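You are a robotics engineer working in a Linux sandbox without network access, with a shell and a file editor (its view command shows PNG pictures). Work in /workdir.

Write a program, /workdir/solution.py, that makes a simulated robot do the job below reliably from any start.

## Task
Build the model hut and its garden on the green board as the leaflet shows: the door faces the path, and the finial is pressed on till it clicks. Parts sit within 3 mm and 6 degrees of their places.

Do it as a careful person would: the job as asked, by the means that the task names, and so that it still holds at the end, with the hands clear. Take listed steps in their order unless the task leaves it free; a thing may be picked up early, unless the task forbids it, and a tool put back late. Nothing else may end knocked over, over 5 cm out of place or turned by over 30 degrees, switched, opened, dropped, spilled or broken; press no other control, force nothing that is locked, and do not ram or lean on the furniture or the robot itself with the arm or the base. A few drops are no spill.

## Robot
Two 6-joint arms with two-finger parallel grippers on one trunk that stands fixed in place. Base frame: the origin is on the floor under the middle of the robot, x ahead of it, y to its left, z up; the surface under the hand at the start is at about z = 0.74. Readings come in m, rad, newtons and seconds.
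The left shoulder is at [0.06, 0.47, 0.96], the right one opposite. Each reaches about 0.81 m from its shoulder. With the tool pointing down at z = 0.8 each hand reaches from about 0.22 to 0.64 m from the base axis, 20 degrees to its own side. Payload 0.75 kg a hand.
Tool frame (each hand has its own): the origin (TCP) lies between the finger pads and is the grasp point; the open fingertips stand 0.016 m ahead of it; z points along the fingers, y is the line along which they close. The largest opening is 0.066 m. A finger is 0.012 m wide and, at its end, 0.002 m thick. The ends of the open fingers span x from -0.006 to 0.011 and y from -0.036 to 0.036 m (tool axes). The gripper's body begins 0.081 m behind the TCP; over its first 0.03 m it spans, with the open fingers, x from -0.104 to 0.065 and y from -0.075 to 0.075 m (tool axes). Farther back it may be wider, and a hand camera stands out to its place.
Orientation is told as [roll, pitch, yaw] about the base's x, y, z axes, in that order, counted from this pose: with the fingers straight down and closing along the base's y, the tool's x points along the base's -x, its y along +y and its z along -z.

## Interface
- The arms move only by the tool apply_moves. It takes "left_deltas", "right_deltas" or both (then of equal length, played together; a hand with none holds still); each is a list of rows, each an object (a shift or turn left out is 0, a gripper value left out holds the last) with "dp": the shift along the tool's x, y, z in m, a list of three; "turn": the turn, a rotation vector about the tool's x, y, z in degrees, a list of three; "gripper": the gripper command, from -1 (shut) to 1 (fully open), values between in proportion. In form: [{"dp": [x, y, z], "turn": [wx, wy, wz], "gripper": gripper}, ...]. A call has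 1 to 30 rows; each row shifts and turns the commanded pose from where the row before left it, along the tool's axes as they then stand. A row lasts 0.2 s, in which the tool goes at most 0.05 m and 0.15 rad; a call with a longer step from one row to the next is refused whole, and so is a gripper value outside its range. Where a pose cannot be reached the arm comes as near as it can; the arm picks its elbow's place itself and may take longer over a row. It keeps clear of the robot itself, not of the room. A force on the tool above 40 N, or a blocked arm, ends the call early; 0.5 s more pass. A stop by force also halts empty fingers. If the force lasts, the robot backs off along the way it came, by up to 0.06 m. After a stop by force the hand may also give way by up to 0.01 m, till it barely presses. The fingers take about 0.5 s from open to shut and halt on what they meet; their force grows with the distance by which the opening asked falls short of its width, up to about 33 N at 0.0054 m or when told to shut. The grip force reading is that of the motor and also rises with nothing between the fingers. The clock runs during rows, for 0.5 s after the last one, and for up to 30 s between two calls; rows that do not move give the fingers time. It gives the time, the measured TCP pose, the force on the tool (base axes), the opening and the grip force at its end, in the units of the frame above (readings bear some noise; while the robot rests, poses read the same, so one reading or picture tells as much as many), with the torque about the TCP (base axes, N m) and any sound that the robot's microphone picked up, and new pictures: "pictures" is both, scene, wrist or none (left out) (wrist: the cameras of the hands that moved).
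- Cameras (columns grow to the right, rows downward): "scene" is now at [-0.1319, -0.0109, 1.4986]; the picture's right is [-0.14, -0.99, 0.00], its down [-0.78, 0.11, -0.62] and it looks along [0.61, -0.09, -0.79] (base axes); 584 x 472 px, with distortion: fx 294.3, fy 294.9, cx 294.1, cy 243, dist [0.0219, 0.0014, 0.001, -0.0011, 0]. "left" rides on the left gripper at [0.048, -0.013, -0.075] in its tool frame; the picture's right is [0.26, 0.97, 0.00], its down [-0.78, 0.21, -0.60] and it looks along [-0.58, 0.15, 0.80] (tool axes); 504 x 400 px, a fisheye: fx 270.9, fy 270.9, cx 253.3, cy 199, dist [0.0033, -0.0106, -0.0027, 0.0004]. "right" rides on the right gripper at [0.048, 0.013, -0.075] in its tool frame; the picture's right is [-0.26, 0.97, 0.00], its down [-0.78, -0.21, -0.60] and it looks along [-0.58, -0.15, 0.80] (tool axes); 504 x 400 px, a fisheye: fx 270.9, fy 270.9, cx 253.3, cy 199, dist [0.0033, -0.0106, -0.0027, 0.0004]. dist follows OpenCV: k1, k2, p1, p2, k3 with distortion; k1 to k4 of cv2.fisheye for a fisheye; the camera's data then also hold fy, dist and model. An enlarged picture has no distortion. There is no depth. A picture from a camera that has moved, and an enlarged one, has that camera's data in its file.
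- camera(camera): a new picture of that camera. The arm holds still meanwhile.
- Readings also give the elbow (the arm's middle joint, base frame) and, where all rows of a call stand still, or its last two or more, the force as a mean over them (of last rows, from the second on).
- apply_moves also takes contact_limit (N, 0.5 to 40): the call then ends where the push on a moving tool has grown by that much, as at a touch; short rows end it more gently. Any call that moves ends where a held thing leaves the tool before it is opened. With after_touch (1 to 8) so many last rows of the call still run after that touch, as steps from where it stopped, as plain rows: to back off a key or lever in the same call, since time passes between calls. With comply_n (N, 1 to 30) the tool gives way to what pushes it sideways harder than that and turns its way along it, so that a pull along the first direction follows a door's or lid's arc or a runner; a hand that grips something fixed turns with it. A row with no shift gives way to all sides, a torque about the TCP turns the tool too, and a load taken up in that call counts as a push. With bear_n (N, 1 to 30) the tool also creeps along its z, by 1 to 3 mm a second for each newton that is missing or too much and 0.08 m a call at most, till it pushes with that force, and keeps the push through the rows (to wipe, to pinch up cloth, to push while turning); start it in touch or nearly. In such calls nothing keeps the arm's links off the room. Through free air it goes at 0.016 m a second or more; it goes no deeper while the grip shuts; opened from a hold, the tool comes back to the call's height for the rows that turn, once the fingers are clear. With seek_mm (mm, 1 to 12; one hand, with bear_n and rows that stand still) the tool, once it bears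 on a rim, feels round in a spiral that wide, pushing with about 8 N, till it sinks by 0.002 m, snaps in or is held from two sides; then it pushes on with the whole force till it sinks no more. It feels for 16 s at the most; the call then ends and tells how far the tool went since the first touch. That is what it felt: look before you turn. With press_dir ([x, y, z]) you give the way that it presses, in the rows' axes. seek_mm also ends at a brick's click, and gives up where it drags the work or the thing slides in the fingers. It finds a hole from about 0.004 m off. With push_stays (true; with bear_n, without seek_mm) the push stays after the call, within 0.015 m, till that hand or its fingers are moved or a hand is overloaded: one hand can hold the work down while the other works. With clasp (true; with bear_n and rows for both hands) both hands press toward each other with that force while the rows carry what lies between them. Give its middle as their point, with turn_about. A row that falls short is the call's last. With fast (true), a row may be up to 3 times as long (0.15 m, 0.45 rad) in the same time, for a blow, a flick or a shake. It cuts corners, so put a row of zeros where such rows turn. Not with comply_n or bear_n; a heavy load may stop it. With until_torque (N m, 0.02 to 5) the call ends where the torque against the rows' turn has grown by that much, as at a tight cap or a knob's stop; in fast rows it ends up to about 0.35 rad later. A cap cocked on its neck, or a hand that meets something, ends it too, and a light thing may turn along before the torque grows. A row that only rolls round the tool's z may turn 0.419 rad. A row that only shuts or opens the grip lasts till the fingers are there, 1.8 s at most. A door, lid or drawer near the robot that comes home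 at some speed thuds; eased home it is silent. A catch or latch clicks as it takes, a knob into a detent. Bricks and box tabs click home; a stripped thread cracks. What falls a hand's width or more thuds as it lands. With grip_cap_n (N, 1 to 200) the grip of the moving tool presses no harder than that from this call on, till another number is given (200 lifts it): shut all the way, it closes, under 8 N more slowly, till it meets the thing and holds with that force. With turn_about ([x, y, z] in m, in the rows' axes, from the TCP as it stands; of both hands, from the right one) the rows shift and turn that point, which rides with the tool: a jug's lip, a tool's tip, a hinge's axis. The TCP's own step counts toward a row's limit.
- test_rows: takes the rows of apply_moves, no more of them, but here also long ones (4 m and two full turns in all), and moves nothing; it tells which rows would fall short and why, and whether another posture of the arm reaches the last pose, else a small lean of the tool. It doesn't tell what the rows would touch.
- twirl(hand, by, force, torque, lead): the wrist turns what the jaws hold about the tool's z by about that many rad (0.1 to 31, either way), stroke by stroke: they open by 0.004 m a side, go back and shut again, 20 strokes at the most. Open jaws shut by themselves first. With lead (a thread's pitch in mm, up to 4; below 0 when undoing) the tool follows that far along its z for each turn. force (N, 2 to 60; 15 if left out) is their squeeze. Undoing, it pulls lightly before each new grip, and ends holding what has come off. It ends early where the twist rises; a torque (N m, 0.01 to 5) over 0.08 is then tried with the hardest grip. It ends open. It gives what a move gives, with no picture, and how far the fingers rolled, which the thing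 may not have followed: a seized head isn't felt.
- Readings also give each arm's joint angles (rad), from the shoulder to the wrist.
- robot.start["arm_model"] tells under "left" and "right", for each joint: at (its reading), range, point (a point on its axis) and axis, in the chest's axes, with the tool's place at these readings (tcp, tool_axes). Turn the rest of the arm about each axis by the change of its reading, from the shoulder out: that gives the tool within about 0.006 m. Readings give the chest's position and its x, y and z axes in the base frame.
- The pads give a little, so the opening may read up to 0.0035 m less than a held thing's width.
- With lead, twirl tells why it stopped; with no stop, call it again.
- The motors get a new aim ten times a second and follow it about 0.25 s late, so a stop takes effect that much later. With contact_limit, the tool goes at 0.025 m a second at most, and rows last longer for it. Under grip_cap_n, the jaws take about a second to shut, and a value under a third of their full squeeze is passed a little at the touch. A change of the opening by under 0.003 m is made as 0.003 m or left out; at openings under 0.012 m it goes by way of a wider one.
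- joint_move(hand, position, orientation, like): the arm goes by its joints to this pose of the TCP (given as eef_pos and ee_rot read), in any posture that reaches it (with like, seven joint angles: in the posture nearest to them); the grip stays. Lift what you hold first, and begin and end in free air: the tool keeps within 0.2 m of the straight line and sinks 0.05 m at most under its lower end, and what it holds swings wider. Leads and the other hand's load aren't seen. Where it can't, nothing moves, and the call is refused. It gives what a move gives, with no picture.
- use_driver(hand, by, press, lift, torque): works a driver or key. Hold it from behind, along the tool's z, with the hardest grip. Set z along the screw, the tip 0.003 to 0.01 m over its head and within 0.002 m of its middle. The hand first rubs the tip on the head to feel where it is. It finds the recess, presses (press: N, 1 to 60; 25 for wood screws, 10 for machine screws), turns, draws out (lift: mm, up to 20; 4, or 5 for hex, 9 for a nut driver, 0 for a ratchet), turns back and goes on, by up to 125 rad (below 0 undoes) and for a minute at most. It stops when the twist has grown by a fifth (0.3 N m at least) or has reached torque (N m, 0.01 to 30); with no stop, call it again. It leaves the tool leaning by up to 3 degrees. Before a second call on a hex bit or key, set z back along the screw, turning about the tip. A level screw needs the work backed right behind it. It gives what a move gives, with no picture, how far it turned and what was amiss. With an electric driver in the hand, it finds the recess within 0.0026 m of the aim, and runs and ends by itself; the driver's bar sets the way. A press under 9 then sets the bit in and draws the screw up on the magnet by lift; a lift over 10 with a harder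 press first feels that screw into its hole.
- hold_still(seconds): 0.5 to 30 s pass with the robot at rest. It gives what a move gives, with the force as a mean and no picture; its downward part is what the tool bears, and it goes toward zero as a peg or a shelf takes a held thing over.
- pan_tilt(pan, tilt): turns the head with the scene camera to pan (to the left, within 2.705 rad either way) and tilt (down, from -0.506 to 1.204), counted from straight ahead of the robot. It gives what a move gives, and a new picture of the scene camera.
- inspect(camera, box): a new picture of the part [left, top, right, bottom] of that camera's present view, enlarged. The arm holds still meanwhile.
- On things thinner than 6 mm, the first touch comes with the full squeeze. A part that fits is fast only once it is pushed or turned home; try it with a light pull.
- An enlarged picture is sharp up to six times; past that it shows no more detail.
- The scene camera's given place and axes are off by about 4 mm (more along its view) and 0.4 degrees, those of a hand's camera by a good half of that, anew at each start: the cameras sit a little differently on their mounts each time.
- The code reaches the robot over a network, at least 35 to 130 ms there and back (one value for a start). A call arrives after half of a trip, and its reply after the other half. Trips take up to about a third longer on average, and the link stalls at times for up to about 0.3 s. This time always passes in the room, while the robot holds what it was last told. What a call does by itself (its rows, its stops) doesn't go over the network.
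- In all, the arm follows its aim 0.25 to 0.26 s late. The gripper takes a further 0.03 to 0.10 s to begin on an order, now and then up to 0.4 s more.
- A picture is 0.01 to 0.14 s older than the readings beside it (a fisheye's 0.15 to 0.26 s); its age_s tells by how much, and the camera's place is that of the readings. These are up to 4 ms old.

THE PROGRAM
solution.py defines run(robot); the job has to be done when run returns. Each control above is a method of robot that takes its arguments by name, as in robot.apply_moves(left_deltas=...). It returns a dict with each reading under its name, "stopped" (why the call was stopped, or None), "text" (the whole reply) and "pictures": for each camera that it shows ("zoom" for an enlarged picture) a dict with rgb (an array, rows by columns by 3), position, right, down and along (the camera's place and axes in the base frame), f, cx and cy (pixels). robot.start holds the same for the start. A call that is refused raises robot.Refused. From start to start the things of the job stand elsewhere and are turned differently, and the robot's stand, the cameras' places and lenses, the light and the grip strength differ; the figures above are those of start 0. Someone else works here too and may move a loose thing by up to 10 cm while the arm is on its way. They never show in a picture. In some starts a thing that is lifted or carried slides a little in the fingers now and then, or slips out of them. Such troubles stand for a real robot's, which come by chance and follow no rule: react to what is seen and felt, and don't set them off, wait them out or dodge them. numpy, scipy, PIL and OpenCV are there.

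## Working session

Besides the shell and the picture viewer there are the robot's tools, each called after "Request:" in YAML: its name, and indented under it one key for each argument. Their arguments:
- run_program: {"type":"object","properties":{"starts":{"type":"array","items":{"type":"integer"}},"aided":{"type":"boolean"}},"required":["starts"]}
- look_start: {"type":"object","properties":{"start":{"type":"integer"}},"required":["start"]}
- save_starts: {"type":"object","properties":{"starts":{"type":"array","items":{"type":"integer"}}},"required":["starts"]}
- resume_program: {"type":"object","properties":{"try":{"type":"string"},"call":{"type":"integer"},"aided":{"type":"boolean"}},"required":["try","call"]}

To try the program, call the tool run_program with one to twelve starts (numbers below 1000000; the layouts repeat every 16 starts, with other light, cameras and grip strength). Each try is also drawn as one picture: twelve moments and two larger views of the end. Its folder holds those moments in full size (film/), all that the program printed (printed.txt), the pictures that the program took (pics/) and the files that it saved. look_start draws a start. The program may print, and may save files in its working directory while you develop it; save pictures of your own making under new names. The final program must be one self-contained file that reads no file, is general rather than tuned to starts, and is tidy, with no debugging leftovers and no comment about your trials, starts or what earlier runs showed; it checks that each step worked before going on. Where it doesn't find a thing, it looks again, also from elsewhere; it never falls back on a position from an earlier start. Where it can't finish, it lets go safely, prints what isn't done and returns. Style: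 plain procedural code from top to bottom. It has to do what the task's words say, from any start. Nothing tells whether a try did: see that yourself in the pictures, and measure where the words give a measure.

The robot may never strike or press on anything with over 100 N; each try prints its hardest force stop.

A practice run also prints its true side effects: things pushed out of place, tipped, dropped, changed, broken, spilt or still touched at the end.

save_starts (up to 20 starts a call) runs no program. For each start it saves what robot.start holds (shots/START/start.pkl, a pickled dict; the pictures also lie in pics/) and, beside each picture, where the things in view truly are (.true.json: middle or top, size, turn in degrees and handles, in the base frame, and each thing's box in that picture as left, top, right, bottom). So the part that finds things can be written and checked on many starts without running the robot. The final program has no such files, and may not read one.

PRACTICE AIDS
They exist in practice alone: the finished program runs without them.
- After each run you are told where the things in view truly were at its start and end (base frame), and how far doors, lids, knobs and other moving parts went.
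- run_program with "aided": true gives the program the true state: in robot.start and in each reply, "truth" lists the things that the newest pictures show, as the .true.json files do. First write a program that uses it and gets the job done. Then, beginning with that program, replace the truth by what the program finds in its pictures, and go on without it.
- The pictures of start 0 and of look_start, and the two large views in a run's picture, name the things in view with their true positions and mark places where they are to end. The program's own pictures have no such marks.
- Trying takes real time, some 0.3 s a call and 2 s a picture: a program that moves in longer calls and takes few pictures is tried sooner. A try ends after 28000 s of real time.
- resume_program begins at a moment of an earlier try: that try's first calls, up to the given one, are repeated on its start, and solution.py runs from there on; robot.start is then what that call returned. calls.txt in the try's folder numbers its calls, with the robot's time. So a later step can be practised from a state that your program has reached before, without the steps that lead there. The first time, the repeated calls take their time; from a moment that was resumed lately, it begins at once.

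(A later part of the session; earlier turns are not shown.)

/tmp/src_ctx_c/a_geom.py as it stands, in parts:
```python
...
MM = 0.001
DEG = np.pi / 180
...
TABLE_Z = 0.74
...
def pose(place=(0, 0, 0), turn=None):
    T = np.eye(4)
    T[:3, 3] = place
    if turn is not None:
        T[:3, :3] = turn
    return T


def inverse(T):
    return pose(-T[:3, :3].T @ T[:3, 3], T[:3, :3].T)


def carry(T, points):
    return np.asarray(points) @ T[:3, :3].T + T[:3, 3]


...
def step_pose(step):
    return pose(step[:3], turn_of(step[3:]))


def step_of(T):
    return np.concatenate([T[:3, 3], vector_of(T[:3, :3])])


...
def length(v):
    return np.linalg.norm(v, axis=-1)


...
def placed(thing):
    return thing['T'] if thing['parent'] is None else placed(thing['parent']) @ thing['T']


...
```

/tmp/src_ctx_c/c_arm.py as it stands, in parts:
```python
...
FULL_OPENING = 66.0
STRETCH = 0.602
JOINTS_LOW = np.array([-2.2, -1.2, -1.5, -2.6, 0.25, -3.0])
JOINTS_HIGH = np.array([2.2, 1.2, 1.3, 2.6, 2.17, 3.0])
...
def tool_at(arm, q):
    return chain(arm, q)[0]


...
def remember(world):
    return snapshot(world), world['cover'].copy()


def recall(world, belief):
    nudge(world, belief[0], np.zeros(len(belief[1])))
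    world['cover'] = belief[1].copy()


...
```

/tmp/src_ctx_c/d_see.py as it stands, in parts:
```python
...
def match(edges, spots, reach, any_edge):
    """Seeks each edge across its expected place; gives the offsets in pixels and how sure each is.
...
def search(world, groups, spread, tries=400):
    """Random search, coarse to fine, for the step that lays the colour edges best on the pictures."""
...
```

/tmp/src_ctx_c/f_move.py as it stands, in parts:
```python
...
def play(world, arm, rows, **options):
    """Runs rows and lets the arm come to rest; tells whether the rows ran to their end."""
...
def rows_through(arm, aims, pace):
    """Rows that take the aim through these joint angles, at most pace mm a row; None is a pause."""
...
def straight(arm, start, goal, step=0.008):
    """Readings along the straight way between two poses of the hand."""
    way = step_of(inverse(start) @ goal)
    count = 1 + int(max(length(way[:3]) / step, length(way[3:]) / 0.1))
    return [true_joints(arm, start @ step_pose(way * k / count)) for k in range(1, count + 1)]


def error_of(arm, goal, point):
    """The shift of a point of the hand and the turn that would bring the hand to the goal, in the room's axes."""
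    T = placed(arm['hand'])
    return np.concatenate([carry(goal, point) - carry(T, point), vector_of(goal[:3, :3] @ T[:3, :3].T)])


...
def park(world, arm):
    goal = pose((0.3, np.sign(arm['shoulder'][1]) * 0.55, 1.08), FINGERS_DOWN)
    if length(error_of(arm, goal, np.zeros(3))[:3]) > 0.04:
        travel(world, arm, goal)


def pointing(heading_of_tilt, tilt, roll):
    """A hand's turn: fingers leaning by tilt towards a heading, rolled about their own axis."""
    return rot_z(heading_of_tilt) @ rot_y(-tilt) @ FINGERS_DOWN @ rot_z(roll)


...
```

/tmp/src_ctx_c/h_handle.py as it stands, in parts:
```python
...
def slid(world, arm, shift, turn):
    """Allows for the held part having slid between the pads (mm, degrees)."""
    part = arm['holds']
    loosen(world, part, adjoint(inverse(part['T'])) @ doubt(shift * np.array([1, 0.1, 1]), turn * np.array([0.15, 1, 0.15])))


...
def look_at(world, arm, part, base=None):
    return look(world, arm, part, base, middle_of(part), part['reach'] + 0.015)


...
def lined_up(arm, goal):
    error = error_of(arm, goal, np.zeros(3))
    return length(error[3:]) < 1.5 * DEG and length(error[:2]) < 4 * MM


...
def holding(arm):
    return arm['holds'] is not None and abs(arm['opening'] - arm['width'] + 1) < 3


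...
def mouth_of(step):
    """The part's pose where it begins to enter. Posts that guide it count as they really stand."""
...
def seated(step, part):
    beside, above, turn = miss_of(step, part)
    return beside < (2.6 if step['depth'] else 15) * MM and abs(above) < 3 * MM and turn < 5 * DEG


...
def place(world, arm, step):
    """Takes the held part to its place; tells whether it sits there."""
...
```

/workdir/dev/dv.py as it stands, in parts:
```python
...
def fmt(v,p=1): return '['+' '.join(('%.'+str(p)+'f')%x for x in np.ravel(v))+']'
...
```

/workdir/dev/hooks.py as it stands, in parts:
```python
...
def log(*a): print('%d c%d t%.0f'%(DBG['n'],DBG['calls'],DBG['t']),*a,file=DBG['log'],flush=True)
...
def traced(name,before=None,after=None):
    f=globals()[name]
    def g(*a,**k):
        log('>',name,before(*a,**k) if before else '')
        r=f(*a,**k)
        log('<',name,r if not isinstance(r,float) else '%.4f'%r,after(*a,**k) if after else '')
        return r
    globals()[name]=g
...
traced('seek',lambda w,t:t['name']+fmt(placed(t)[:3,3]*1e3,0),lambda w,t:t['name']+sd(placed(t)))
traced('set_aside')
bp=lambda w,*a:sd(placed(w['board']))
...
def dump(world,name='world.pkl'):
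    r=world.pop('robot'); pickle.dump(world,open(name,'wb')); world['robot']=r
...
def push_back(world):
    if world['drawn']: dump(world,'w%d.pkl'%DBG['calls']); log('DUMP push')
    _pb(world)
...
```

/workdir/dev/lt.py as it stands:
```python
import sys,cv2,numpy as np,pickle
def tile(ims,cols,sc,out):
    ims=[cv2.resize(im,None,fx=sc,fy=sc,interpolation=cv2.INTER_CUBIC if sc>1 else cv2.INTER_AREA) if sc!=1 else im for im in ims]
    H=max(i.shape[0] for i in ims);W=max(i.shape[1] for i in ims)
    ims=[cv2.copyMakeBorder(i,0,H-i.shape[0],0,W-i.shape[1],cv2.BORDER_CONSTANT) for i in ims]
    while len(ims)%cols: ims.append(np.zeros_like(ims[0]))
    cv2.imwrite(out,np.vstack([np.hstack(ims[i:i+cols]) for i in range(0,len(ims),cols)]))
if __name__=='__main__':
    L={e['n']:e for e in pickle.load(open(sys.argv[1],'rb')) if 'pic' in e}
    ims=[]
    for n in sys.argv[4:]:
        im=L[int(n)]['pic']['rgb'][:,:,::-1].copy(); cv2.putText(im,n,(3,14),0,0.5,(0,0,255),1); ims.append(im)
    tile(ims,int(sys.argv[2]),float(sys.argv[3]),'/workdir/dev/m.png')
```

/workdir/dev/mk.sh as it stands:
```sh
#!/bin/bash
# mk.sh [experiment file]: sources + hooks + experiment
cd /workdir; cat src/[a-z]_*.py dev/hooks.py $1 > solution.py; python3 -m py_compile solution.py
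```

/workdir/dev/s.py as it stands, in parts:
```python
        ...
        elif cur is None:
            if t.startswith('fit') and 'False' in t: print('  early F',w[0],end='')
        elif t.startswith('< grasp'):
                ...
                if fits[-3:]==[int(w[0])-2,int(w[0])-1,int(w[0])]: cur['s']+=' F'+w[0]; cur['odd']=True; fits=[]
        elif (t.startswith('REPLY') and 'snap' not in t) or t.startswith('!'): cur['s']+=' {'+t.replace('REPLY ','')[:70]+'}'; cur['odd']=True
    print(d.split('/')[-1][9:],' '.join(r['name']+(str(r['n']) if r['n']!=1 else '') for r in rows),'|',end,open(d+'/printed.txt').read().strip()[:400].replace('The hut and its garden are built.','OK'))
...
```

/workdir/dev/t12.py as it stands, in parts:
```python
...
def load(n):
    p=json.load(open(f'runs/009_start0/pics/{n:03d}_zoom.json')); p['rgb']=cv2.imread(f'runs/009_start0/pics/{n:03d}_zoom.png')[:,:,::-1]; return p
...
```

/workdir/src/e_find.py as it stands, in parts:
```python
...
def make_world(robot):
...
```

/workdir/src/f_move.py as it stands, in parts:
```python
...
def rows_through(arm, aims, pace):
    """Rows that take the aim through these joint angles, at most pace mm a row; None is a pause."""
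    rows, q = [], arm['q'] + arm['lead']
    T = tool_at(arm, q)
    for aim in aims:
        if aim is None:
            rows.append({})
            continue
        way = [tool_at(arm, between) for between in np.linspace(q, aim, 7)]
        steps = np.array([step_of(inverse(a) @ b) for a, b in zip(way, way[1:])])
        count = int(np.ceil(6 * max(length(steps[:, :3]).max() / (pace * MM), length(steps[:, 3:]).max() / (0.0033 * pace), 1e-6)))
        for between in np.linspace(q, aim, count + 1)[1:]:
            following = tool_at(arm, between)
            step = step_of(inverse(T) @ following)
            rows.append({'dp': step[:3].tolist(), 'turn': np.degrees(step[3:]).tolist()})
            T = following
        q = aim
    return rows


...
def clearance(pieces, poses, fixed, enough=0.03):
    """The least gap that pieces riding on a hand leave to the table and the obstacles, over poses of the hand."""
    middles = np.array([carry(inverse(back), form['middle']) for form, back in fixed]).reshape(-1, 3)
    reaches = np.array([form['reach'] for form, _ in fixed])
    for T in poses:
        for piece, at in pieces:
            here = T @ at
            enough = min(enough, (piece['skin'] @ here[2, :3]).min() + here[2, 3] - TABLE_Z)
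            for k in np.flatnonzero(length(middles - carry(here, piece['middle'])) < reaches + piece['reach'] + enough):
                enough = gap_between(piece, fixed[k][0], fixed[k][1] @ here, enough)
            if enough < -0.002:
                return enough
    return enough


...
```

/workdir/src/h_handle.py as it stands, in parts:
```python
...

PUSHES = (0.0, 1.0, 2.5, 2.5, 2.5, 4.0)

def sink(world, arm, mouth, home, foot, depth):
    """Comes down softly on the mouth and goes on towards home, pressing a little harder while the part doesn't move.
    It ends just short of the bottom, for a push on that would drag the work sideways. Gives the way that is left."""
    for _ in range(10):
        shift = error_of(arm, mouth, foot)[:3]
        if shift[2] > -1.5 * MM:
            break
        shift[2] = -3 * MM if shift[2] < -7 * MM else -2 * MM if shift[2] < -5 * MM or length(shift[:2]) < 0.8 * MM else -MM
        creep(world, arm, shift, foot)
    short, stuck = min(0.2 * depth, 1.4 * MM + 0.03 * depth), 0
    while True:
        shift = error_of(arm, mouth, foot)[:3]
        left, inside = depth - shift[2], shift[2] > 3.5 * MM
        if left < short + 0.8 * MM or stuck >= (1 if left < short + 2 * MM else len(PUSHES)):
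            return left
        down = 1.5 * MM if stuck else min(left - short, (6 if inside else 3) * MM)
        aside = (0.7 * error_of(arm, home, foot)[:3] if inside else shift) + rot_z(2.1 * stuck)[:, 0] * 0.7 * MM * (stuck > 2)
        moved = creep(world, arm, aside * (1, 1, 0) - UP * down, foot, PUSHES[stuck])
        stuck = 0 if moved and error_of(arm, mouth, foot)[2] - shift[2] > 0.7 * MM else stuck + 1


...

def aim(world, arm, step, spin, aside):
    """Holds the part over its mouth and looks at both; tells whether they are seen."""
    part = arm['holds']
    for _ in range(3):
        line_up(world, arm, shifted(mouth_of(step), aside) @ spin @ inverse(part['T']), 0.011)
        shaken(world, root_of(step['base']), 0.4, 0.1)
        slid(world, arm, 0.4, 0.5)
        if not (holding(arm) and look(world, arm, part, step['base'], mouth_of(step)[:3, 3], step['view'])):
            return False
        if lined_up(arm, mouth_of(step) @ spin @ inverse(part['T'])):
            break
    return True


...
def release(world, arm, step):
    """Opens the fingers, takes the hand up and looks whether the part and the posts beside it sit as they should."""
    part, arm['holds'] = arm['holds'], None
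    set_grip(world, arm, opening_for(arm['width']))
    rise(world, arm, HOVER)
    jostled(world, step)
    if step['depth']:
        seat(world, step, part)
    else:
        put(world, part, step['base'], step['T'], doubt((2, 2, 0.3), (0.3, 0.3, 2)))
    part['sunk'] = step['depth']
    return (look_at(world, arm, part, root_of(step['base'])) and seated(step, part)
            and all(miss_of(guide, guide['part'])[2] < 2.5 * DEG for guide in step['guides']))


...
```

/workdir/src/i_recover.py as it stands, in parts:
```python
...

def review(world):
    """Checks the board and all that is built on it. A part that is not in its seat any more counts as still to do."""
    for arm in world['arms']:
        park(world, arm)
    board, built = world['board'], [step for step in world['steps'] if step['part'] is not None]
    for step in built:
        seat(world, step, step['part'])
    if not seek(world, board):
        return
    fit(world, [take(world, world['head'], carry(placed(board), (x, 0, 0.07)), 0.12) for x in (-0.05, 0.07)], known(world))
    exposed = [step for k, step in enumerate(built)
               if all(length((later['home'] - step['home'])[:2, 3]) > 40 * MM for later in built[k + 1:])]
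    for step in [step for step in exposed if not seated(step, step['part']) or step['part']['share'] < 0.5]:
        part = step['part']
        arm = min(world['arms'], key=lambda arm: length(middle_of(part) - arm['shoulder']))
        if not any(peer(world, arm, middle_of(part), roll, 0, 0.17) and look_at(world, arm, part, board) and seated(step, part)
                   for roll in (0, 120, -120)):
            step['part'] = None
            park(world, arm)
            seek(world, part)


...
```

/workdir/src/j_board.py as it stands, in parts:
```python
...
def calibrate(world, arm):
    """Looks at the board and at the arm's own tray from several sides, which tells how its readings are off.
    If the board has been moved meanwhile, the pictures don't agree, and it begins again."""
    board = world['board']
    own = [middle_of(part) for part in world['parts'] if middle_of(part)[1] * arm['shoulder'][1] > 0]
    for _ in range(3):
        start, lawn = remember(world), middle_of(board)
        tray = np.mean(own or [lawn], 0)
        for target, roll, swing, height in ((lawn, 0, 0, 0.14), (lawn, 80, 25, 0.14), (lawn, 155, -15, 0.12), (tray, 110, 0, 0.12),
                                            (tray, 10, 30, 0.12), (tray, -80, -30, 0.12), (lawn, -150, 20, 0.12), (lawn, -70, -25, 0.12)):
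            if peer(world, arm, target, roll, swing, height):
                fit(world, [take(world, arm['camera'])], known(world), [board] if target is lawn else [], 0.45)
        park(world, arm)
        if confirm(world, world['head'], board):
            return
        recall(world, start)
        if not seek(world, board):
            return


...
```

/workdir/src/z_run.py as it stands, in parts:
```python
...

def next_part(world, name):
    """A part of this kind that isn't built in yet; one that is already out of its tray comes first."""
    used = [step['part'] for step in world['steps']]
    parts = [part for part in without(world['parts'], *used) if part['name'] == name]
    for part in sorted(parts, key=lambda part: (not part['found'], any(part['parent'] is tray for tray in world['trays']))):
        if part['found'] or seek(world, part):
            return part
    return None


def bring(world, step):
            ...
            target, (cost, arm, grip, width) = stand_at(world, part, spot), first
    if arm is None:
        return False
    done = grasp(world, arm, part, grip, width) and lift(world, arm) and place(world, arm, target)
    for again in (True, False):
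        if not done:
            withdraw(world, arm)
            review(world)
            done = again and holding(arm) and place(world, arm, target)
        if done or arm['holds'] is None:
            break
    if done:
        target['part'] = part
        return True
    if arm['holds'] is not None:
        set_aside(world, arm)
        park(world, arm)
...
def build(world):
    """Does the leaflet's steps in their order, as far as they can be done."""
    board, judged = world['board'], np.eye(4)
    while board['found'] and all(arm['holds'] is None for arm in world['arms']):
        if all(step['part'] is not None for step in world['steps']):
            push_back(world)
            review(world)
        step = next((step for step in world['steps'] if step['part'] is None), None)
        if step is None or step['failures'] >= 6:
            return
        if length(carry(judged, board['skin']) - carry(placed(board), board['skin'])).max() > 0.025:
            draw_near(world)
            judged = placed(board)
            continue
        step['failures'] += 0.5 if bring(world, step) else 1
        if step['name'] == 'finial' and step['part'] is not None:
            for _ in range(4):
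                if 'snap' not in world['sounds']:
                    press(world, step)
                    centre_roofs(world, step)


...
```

View /workdir/dev/m.png

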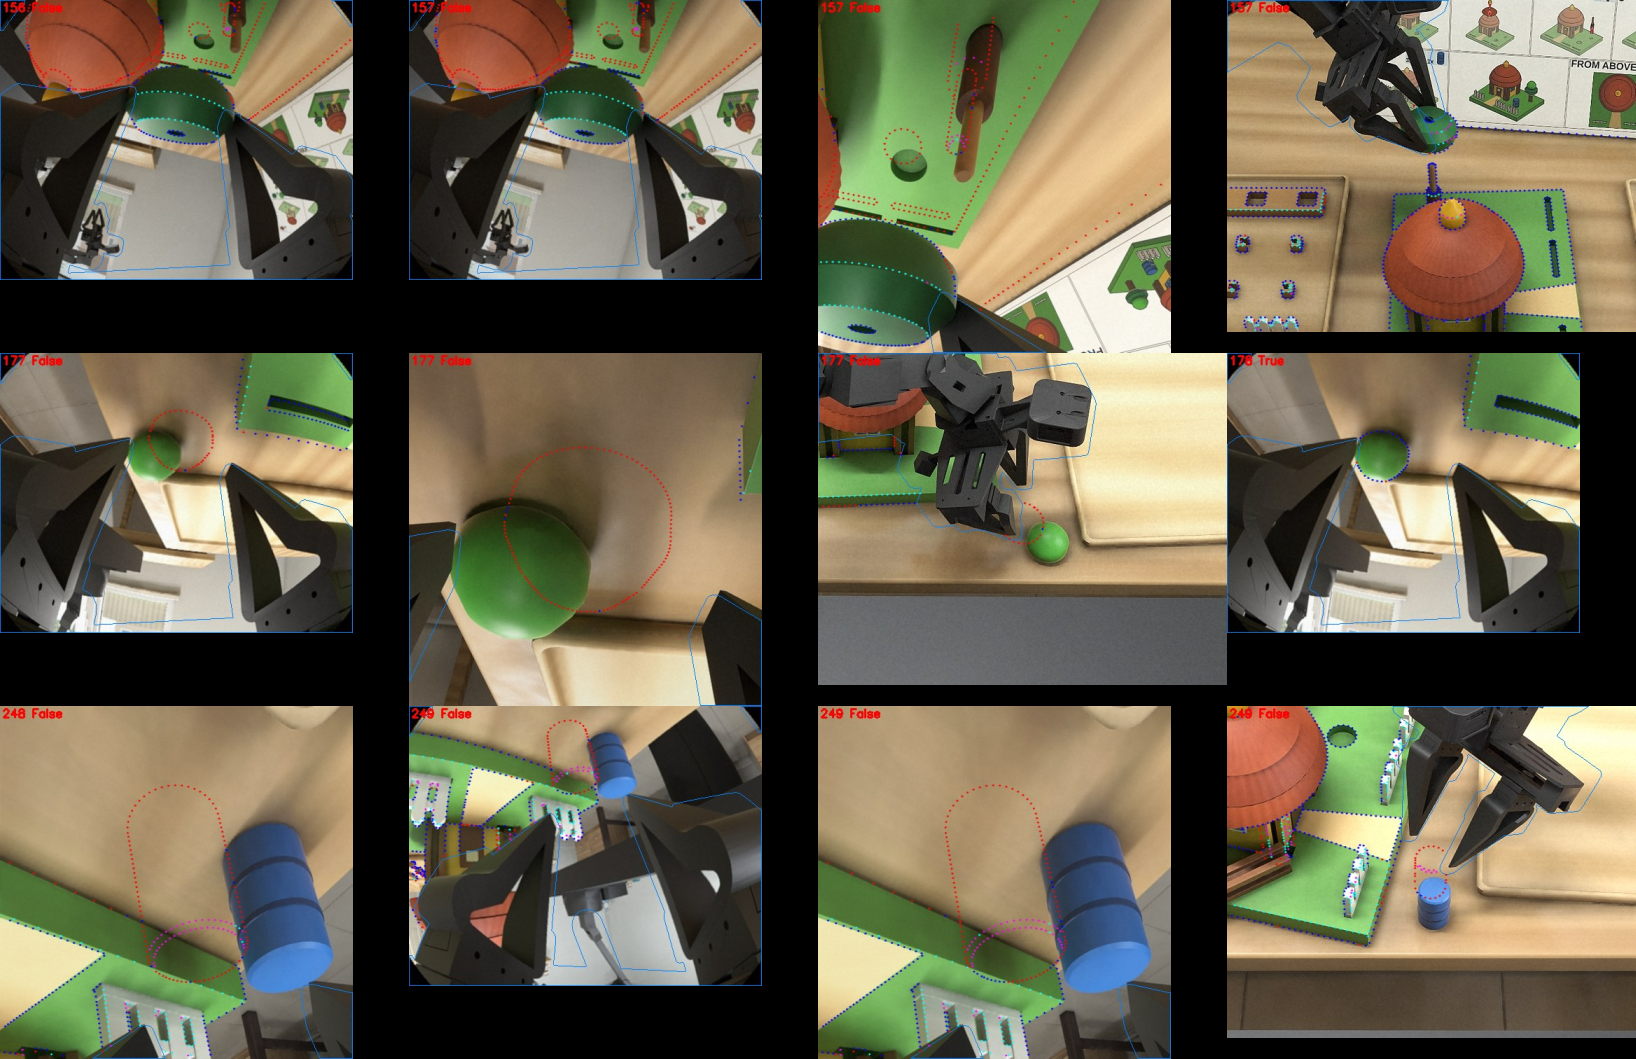

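```bash
cd /workdir; awk '/^184[0-2] /{p=1} /^1843 /{p=0} p' runs/024_start79/texts.txt | grep -v -E '^(right|chest|head|left_grip|left_grasp|left_mom|left_force|left joints)' | cut -c1-200; grep -h -o "would meet the robot's body" runs/0[12]*/log.txt | sort | uniq -c; grep -l "stretched" runs/02*/log.txt; echo; grep -h -o "post=0\.[0-9]*/[0-9]*" runs/02[12]*/log.txt runs/024_start7[124]/log.txt | sort | uniq -c | sort -k2 | awk '{printf "%s×%s ",$1,$2}'
```

```text
1840 apply_moves t: 2883.3
left_eef_pos: [0.285, 0.1008, 0.7947]
left_ee_rot: [0.014, 0.381, 2.948]
left_mean force: [0.01, -1.35, 4.08]
left_joint angles: [1.162, 0.45, 0.0, 1.963, -0.586, 0.572, -1.703]
left_elbow: [0.1329, 0.301, 1.204]
1841 apply_moves t: 2884.5
left_eef_pos: [0.2849, 0.1007, 0.7865]
left_ee_rot: [0.012, 0.381, 2.944]
left_joint angles: [1.162, 0.471, 0.0, 1.963, -0.606, 0.555, -1.684]
left_elbow: [0.135, 0.2958, 1.2001]
left hand out of reach, approached as far as the arm can: row 3 (row 3: the arm would meet the robot's body; short by 0.008 m and 0.0 rad)
1842 apply_moves t: 2885.3
left_eef_pos: [0.2851, 0.1005, 0.7866]
left_ee_rot: [0.01, 0.384, 2.943]
left_joint angles: [1.164, 0.471, 0.0, 1.963, -0.613, 0.555, -1.679]
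left_elbow: [0.135, 0.2958, 1.2001]
left hand out of reach, approached as far as the arm can: row 1 (row 1: the arm would meet the robot's body; short by 0.003 m and 0.0 rad)
      6 would meet the robot's body
runs/024_start74/log.txt

1×post=0.03/19 1×post=0.06/83 1×post=0.07/84 1×post=0.08/135 1×post=0.09/114 1×post=0.09/43 2×post=0.09/90 1×post=0.11/80 1×post=0.11/84 1×post=0.11/87 1×post=0.11/88 1×post=0.12/42 1×post=0.12/90 1×post=0.13/104 1×post=0.13/109 1×post=0.13/90 1×post=0.15/113 1×post=0.15/41 1×post=0.15/81 1×post=0.16/89 1×post=0.16/90 1×post=0.17/46 1×post=0.17/83 1×post=0.17/85 2×post=0.18/155 1×post=0.18/156 1×post=0.19/19 1×post=0.19/72 1×post=0.19/82 1×post=0.20/42 1×post=0.20/46 1×post=0.21/19 1×post=0.21/81 1×post=0.22/16 1×post=0.22/32 1×post=0.23/39 1×post=0.24/15 1×post=0.24/20 1×post=0.24/24 1×post=0.24/25 1×post=0.24/68 1×post=0.25/18 1×post=0.25/22 1×post=0.26/27 1×post=0.26/88 1×post=0.27/70 1×post=0.28/17 1×post=0.28/18 1×post=0.28/78 1×post=0.29/119 1×post=0.29/18 1×post=0.29/19 1×post=0.30/149 1×post=0.30/29 1×post=0.30/63 1×post=0.31/111 1×post=0.32/19 1×post=0.32/35 1×post=0.32/41 1×post=0.32/63 1×post=0.33/115 1×post=0.33/15 1×post=0.33/18 1×post=0.33/19 1×post=0.33/27 1×post=0.33/41 1×post=0.34/17 1×post=0.34/42 1×post=0.35/23 1×post=0.35/46 
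```

```bash
cd /workdir; for f in runs/02[12]*/log.txt runs/024_start7[124]/log.txt; do n=$(grep -c -E "post=0\.[0-3][0-9]/([3-9][0-9]|1[0-9][0-9])" $f); [ $n -gt 0 ] && echo $f $n $(grep -E "post=0\.[0-3][0-9]/([3-9][0-9]|1[0-9][0-9])" $f | awk '{printf "%s ",$1}'); done; cat > dev/e16.py <<'E'

def _run(robot):
    world = make_world(robot); arm = world['arms'][0]
    for a in world['arms']: park(world, a)
    out=[]
    for y,z,yaw,tilt in product((0.0,0.12,0.3),(0.765,0.85),(0,90,180),(-20,0,25,45)):
        T0=pose((0.45,y,z), pointing(0,tilt*DEG,yaw*DEG)) if tilt else pose((0.45,y,z), pointing(0,0,yaw*DEG))
        if yaw==180: T0=pose((0.45,y,z), pointing(0,tilt*DEG,-165*DEG))
        s=step_of(inverse(tool_at(arm,arm['q']+arm['lead']))@T0)
        rows=[{'dp':s[:3].tolist(),'turn':np.degrees(s[3:]).tolist()}]+[{'dp':(T0[:3,:3].T@(-0.0125,0,0)).tolist()}]*29
        t=robot.test_rows(left_deltas=rows)['text']
        log(y,z,yaw,tilt,t.replace('\n',' | ')[:400]); out.append((T0,t))
    pickle.dump(out,open('probe.pkl','wb'))
E
dev/mk.sh dev/e16.py
```

```text
runs/021_start32/log.txt 10 84 129 130 136 137 140 152 153 154 155
runs/021_start33/log.txt 1 68
runs/021_start34/log.txt 4 54 55 59 60
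runs/021_start36/log.txt 23 54 59 60 61 62 63 64 65 66 67 68 69 70 71 75 76 77 78 82 83 84 85 87
runs/021_start37/log.txt 3 75 76 77
runs/021_start38/log.txt 2 54 82
runs/021_start45/log.txt 1 75
runs/022_start55/log.txt 1 59
runs/024_start72/log.txt 1 51
```

Request:
run_program:
  starts: [15]

```text
start 15: the program ran to its end; ended at 11 s after 74 calls; force stops 0; side effects: none; picture: runs/025_start15/film.png
truly, at the start (base frame, m): green garden board middle [0.521, 0.098, 0.75], turned 11.0 degrees; grooved corner post middle [0.62, 0.495, 0.784], turned -90.0 degrees; grooved corner post middle [0.62, 0.435, 0.784], turned -90.0 degrees; grooved corner post middle [0.62, 0.375, 0.784], turned -90.0 degrees; grooved corner post middle [0.62, 0.315, 0.784], turned -90.0 degrees; plain wall panel middle [0.555, 0.35, 0.779], turned -90.0 degrees; window wall panel middle [0.49, 0.46, 0.779], turned -90.0 degrees; window wall panel middle [0.555, 0.46, 0.779], turned -90.0 degrees; door wall panel middle [0.49, 0.35, 0.779], turned -90.0 degrees; large roof tier middle [0.595, -0.156, 0.765], turned -93.0 degrees; medium roof tier middle [0.431, -0.141, 0.761], turned -93.0 degrees; small roof tier middle [0.39, -0.275, 0.763], turned -93.0 degrees; tree trunk middle [0.632, -0.298, 0.791], turned -93.0 degrees; wide tree crown middle [0.499, -0.292, 0.756], turned -93.0 degrees; small tree crown middle [0.575, -0.295, 0.758], turned -93.0 degrees; rain barrel middle [0.37, 0.46, 0.765], turned -90.0 degrees
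truly, at the end (base frame, m): green garden board middle [0.521, 0.098, 0.75], turned 11.0 degrees; grooved corner post middle [0.62, 0.495, 0.784], turned -90.0 degrees; grooved corner post middle [0.62, 0.435, 0.784], turned -90.0 degrees; grooved corner post middle [0.62, 0.375, 0.784], turned -90.0 degrees; grooved corner post middle [0.62, 0.315, 0.784], turned -90.0 degrees; plain wall panel middle [0.555, 0.35, 0.779], turned -90.0 degrees; window wall panel middle [0.49, 0.46, 0.779], turned -90.0 degrees; window wall panel middle [0.555, 0.46, 0.779], turned -90.0 degrees; door wall panel middle [0.49, 0.35, 0.779], turned -90.0 degrees; large roof tier middle [0.595, -0.156, 0.765], turned -93.0 degrees; medium roof tier middle [0.431, -0.141, 0.761], turned -93.0 degrees; small roof tier middle [0.39, -0.275, 0.763], turned -93.0 degrees; tree trunk middle [0.632, -0.298, 0.791], turned -93.0 degrees; wide tree crown middle [0.499, -0.292, 0.756], turned -93.0 degrees; small tree crown middle [0.575, -0.295, 0.758], turned -93.0 degrees; rain barrel middle [0.37, 0.46, 0.765], turned -90.0 degrees
```

```bash
cd /workdir; head -3 runs/025_start15/log.txt | cut -c1-420; cat > dev/a10.py <<'E'
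exec(open('/workdir/dev/dv.py').read())
import re
out=pickle.load(open('/workdir/runs/025_start15/probe.pkl','rb'))
line=''
for k,(T,t) in enumerate(out):
    m=re.search(r"row (\d+)[^;]*?robot's body",t); first=re.search(r"row (\d+)",t)
    line+=' %s'%('%3.0f'%((0.45-0.0125*(int(m.group(1))-1.5))*1e3) if m else ' ? ')
    if k%4==3: line+=' |'
    if k%12==11: print(fmt(T[1:3,3],2),line); line=''
E
python3 dev/a10.py
```

```text
0 c3 t8 0.0 0.765 0 -20 left hand would fall short: row 1, 2, 3, 4, 5, 6, 7, 23, 24, 25, 26, 27, 28, 29, 30 (row 1: joint 2 at its end (1 is at the shoulder); short by 0.064 m and 0.052 rad; no clear posture reaches the last pose from here)
0 c4 t8 0.0 0.765 0 0 left hand would fall short: row 1, 21, 22, 23, 24, 25, 26, 27, 28, 29, 30 (row 1: joint 2 at its end (1 is at the shoulder); short by 0.013 m and 0.0 rad; no clear posture reaches the last pose from here)
0 c5 t8 0.0 0.765 0 25 left hand would fall short: row 16, 17, 18, 19, 20, 21, 22, 23, 24, 25, 26, 27, 28, 29, 30 (row 16: the arm would meet the robot's body; short by 0.006 m and 0.0 rad; no clear posture reaches the last pose from here)
[0.00 0.77]   ?   ?  269 281 |  ?   ?  281 294 |  ?   ?   ?   ?  |
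[0.00 0.85]   ?   ?  169 169 |  ?   ?  206 231 |  ?   ?   ?   ?  |
[0.12 0.77]  181 206 269 281 | 219 231 281 294 |  ?   ?   ?   ?  |
[0.12 0.85]  181 181 169 169 | 144 181 206 231 |  ?   ?   ?   ?  |
[0.30 0.77]  181 206 269  ?  | 219 231 281 294 |  ?   ?   ?   ?  |
[0.30 0.85]  169 144 169 169 | 144 181 206 231 |  ?   ?   ?   ?  |
```

```bash
cd /workdir; cat > dev/a11.py <<'E'
import sys,glob,re,numpy as np
for d in sorted(sum([glob.glob('/workdir/runs/'+a+'*') for a in sys.argv[1:]],[])):
    held=None; out=[]; phase=''; last=None
    for l in open(d+'/log.txt'):
        w=l.split(); t=' '.join(w[3:])
        if t.startswith('> grasp'): name=re.match(r'> grasp \w+ (.*) tilt',t).group(1); held=None
        elif t.startswith('< grasp True'): held=name; phase='L'
        elif t.startswith('> place'): phase='T'
        elif t.startswith('> sink'): phase='S'
        elif t.startswith('< place') or t.startswith('< centre'): held=None
        elif 'left the tool' in t and held: out.append('OUT(%s,%s,%s)'%(held,phase,w[1]))
        elif t.startswith('< lift False'): out.append('LIFTFAIL(%s)'%held)
        elif t.startswith('fit') and held and 'True' in t and held!='board':
            m=re.search(held+r' (\S+)/\d+ \[(.*?)\]\[(.*?)\]',t)
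            if m:
                s,r=np.array(m.group(2).split(),float),np.array(m.group(3).split(),float)
                if np.linalg.norm(s)>3 or np.linalg.norm(r[:2])>2.5:
                    txt='%s%s:%.0fmm,%.0f°'%(held[:2],phase,np.linalg.norm(s),np.linalg.norm(r[:2]))
                    if last==w[1]: out[-1]=txt
                    else: out.append(txt)
                    last=w[1]
    print(d.split('/')[-1],' '.join(out))
E
python3 dev/a11.py 021 022 024
```

```text
021_start32 
021_start33 
021_start34 
021_start35 
021_start36 
021_start37 
021_start38 
021_start41 
021_start43 
021_start44 
021_start45 
021_start46 
022_start48 doT:5mm,0° wiS:4mm,2° fiS:1mm,8° fiL:1mm,11° smL:1mm,9° smS:1mm,7°
022_start49 plT:6mm,2° fiT:2mm,6° smS:2mm,5° feT:4mm,6° feT:4mm,6°
022_start51 wiS:8mm,6° laT:7mm,1° fiT:5mm,6° fiT:2mm,3° fiS:0mm,3° smT:3mm,10° smT:2mm,3°
022_start52 
022_start53 fiT:0mm,5° fiS:2mm,3° fiL:2mm,12° fiL:3mm,13° wiS:1mm,5° smL:1mm,7° smT:4mm,1° smT:3mm,11° smS:2mm,7°
022_start55 fiS:2mm,12° smL:1mm,3°
022_start57 wiS:1mm,3°
022_start59 doS:2mm,3° wiT:4mm,3° laS:4mm,1° fiT:1mm,3° fiS:2mm,4° smL:3mm,2°
022_start60 wiS:4mm,2° plT:4mm,0° fiT:1mm,7° fiT:0mm,3° fiS:4mm,7° fiL:2mm,3° wiT:4mm,1°
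022_start61 OUT(large roof,T,c623) smL:1mm,10° smT:1mm,3°
024_start71 
024_start72 poS:3mm,2° wiS:3mm,3° wiT:1mm,4°
024_start74 feS:3mm,0° feS:3mm,0°
024_start79 doT:8mm,2° doS:40mm,32° doS:4mm,2° wiS:4mm,4° OUT(wide crown,T,c1328) feT:4mm,0°
```

```bash
cd /workdir; python3 - <<'E'
def sub(f,a,b,n=1):
    s=open(f).read(); assert s.count(a)>=1,(f,a); open(f,'w').write(s.replace(a,b) if n==0 else s.replace(a,b,n))
sub('src/c_arm.py',"STRETCH = 0.602\n","STRETCH = 0.602  # the farthest that a wrist gets from its shoulder\nELBOW_STRETCHED = -1.14\nPLINTH = np.array([0.19, 0.85])  # the arms keep out of the room behind this x and under this z\n")
sub('src/f_move.py',"""        way = [tool_at(arm, between) for between in np.linspace(q, aim, 7)]
""","""        aim = np.maximum(aim, (-9, -9, ELBOW_STRETCHED, -9, -9, -9))
        way = [tool_at(arm, between) for between in np.linspace(q, aim, 7)]
""")
sub('src/f_move.py',"""            enough = min(enough, (piece['skin'] @ here[2, :3]).min() + here[2, 3] - TABLE_Z)
""","""            points = carry(here, piece['skin'])
            enough = min(enough, points[:, 2].min() - TABLE_Z, (points[:, ::2] - PLINTH).max(1).min())
""")
sub('src/f_move.py',"leave to the table and the obstacles","leave to the table, the robot and the obstacles")
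sub('src/h_handle.py','''PUSHES = (0.0,''','''def has_slid(world, arm):
    """Looks whether the held part has moved in the fingers. If it hasn't, the belief stays as it was."""
    part, belief = arm['holds'], remember(world)
    before = part['T']
    slid(world, arm, 1.5, 2.0)
    look_at(world, arm, part)
    change = step_of(inverse(before) @ part['T'])
    if length(change[:3]) > 2.5 * MM or length(change[3:5]) > 5 * DEG:
        return True
    recall(world, belief)
    return False


PUSHES = (0.0,''')
sub('src/h_handle.py','''    It ends just short of the bottom, for a push on that would drag the work sideways. Gives the way that is left."""''',
'''    A part that has caught on the rim turns in the fingers instead, which is looked for early on a long way.
    It ends just short of the bottom, for a push on that would drag the work sideways. Gives the way that is left."""''')
sub('src/h_handle.py','''    short, stuck = min(0.2 * depth, 1.4 * MM + 0.03 * depth), 0
''','''    short, stuck = min(0.2 * depth, 1.4 * MM + 0.03 * depth), 0
    checks = [way for way in (2.5 * MM, 9 * MM, 22 * MM) if way < depth - 12 * MM]
''')
sub('src/h_handle.py','''            return left
        down =''','''            return left
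        if checks and shift[2] > checks[0] and checks.pop(0) and has_slid(world, arm):
            return left
        down =''')
sub('src/h_handle.py','''def aim(world, arm, step, spin, aside):
    """Holds the part over its mouth and looks at both; tells whether they are seen."""''','''def guides_stand(step):
    """Tells whether the last look showed the posts beside a seat, as far as they were in sight."""
    return all(guide['part']['share'] > 0.3 or guide['part']['count'] < 30 for guide in step['guides'])


def aim(world, arm, step, spin, aside):
    """Holds the part over its mouth and looks at both; tells whether they are seen."""''')
sub('src/h_handle.py','''        if lined_up(arm, mouth_of(step) @ spin @ inverse(part['T'])):
            break
    return True
''','''        if lined_up(arm, mouth_of(step) @ spin @ inverse(part['T'])):
            break
    return guides_stand(step)
''')
sub('src/h_handle.py','''and seated(step, part)
            and all(''','''and seated(step, part) and guides_stand(step)
            and all(''')
sub('src/i_recover.py','''               if all(length((later['home'] - step['home'])[:2, 3]) > 40 * MM for later in built[k + 1:])]
    for step in [step for step in exposed if not seated(step, step['part']) or step['part']['share'] < 0.5]:''','''               if not any(rests_on(later, step) for later in built[k + 1:])]
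    for step in [step for step in exposed if not seated(step, step['part']) or step['part']['share'] < 0.45]:''')
sub('src/i_recover.py','''def review(world):''','''def rests_on(upper, lower):
    way = (upper['home'] - lower['home'])[:3, 3]
    return length(way[:2]) < 60 * MM and way[2] > 12 * MM


def review(world):''')
sub('src/j_board.py','''    for _ in range(3):
        path = [q + arm['lead'] for q in straight(arm, placed(arm['hand']), goal @ grip)]
        if not play(world, arm, rows_through(arm, path, 6.0)) or length(error_of(arm, goal @ grip, np.zeros(3))[:3]) > 0.035:
            break
''','''    for share in (1.0, 0.6, 0.6):
        T = placed(arm['hand'])
        path = [q + arm['lead'] for q in straight(arm, T, T @ step_pose(share * step_of(inverse(T) @ goal @ grip)))]
        if not play(world, arm, rows_through(arm, path, 6.0)) or length(error_of(arm, goal @ grip, np.zeros(3))[:3]) > 0.035:
            break
''')
sub('src/z_run.py','''            done = again and holding(arm) and place(world, arm, target)''','''            done = again and holding(arm) and next_step(world) is step and place(world, arm, target)''')
sub('src/z_run.py','''def next_part(''','''def next_step(world):
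    return next((step for step in world['steps'] if step['part'] is None), None)


def next_part(''')
sub('src/z_run.py','''        if all(step['part'] is not None for step in world['steps']):
            push_back(world)
            review(world)
        step = next((step for step in world['steps'] if step['part'] is None), None)
''','''        if next_step(world) is None:
            push_back(world)
            review(world)
        step = next_step(world)
''')
sub('dev/hooks.py',"traced('set_aside')","traced('set_aside'); traced('has_slid')")
sub('dev/s.py',"""        elif t.startswith('< lift False')""","""        elif t.startswith('< has_slid True'): cur['s']+=' SLID'+w[0]; cur['odd']=True
        elif t.startswith('< lift False')""")
sub('dev/s.py',"""(t.startswith('REPLY') and 'snap' not in t)""","""(t.startswith('REPLY') and 'snap' not in t and not ('left the tool' in t and 'fin' in cur['s'] and ' True' in cur['s']))""")
sub('dev/s.py',"""        if t.startswith('fit') and 'False' in t: print('  early F',w[0],end='')""","""        if t.startswith('fit') and 'False' in t and 'leaflet' not in t.split('|')[0]: print('  early F',w[0],end='')""")
E
dev/mk.sh; (OMP_NUM_THREADS=1 nohup python3 dev/p7.py $(seq 0 15) > /tmp/r2.txt 2>&1 &)
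```

```text
(no output)
```

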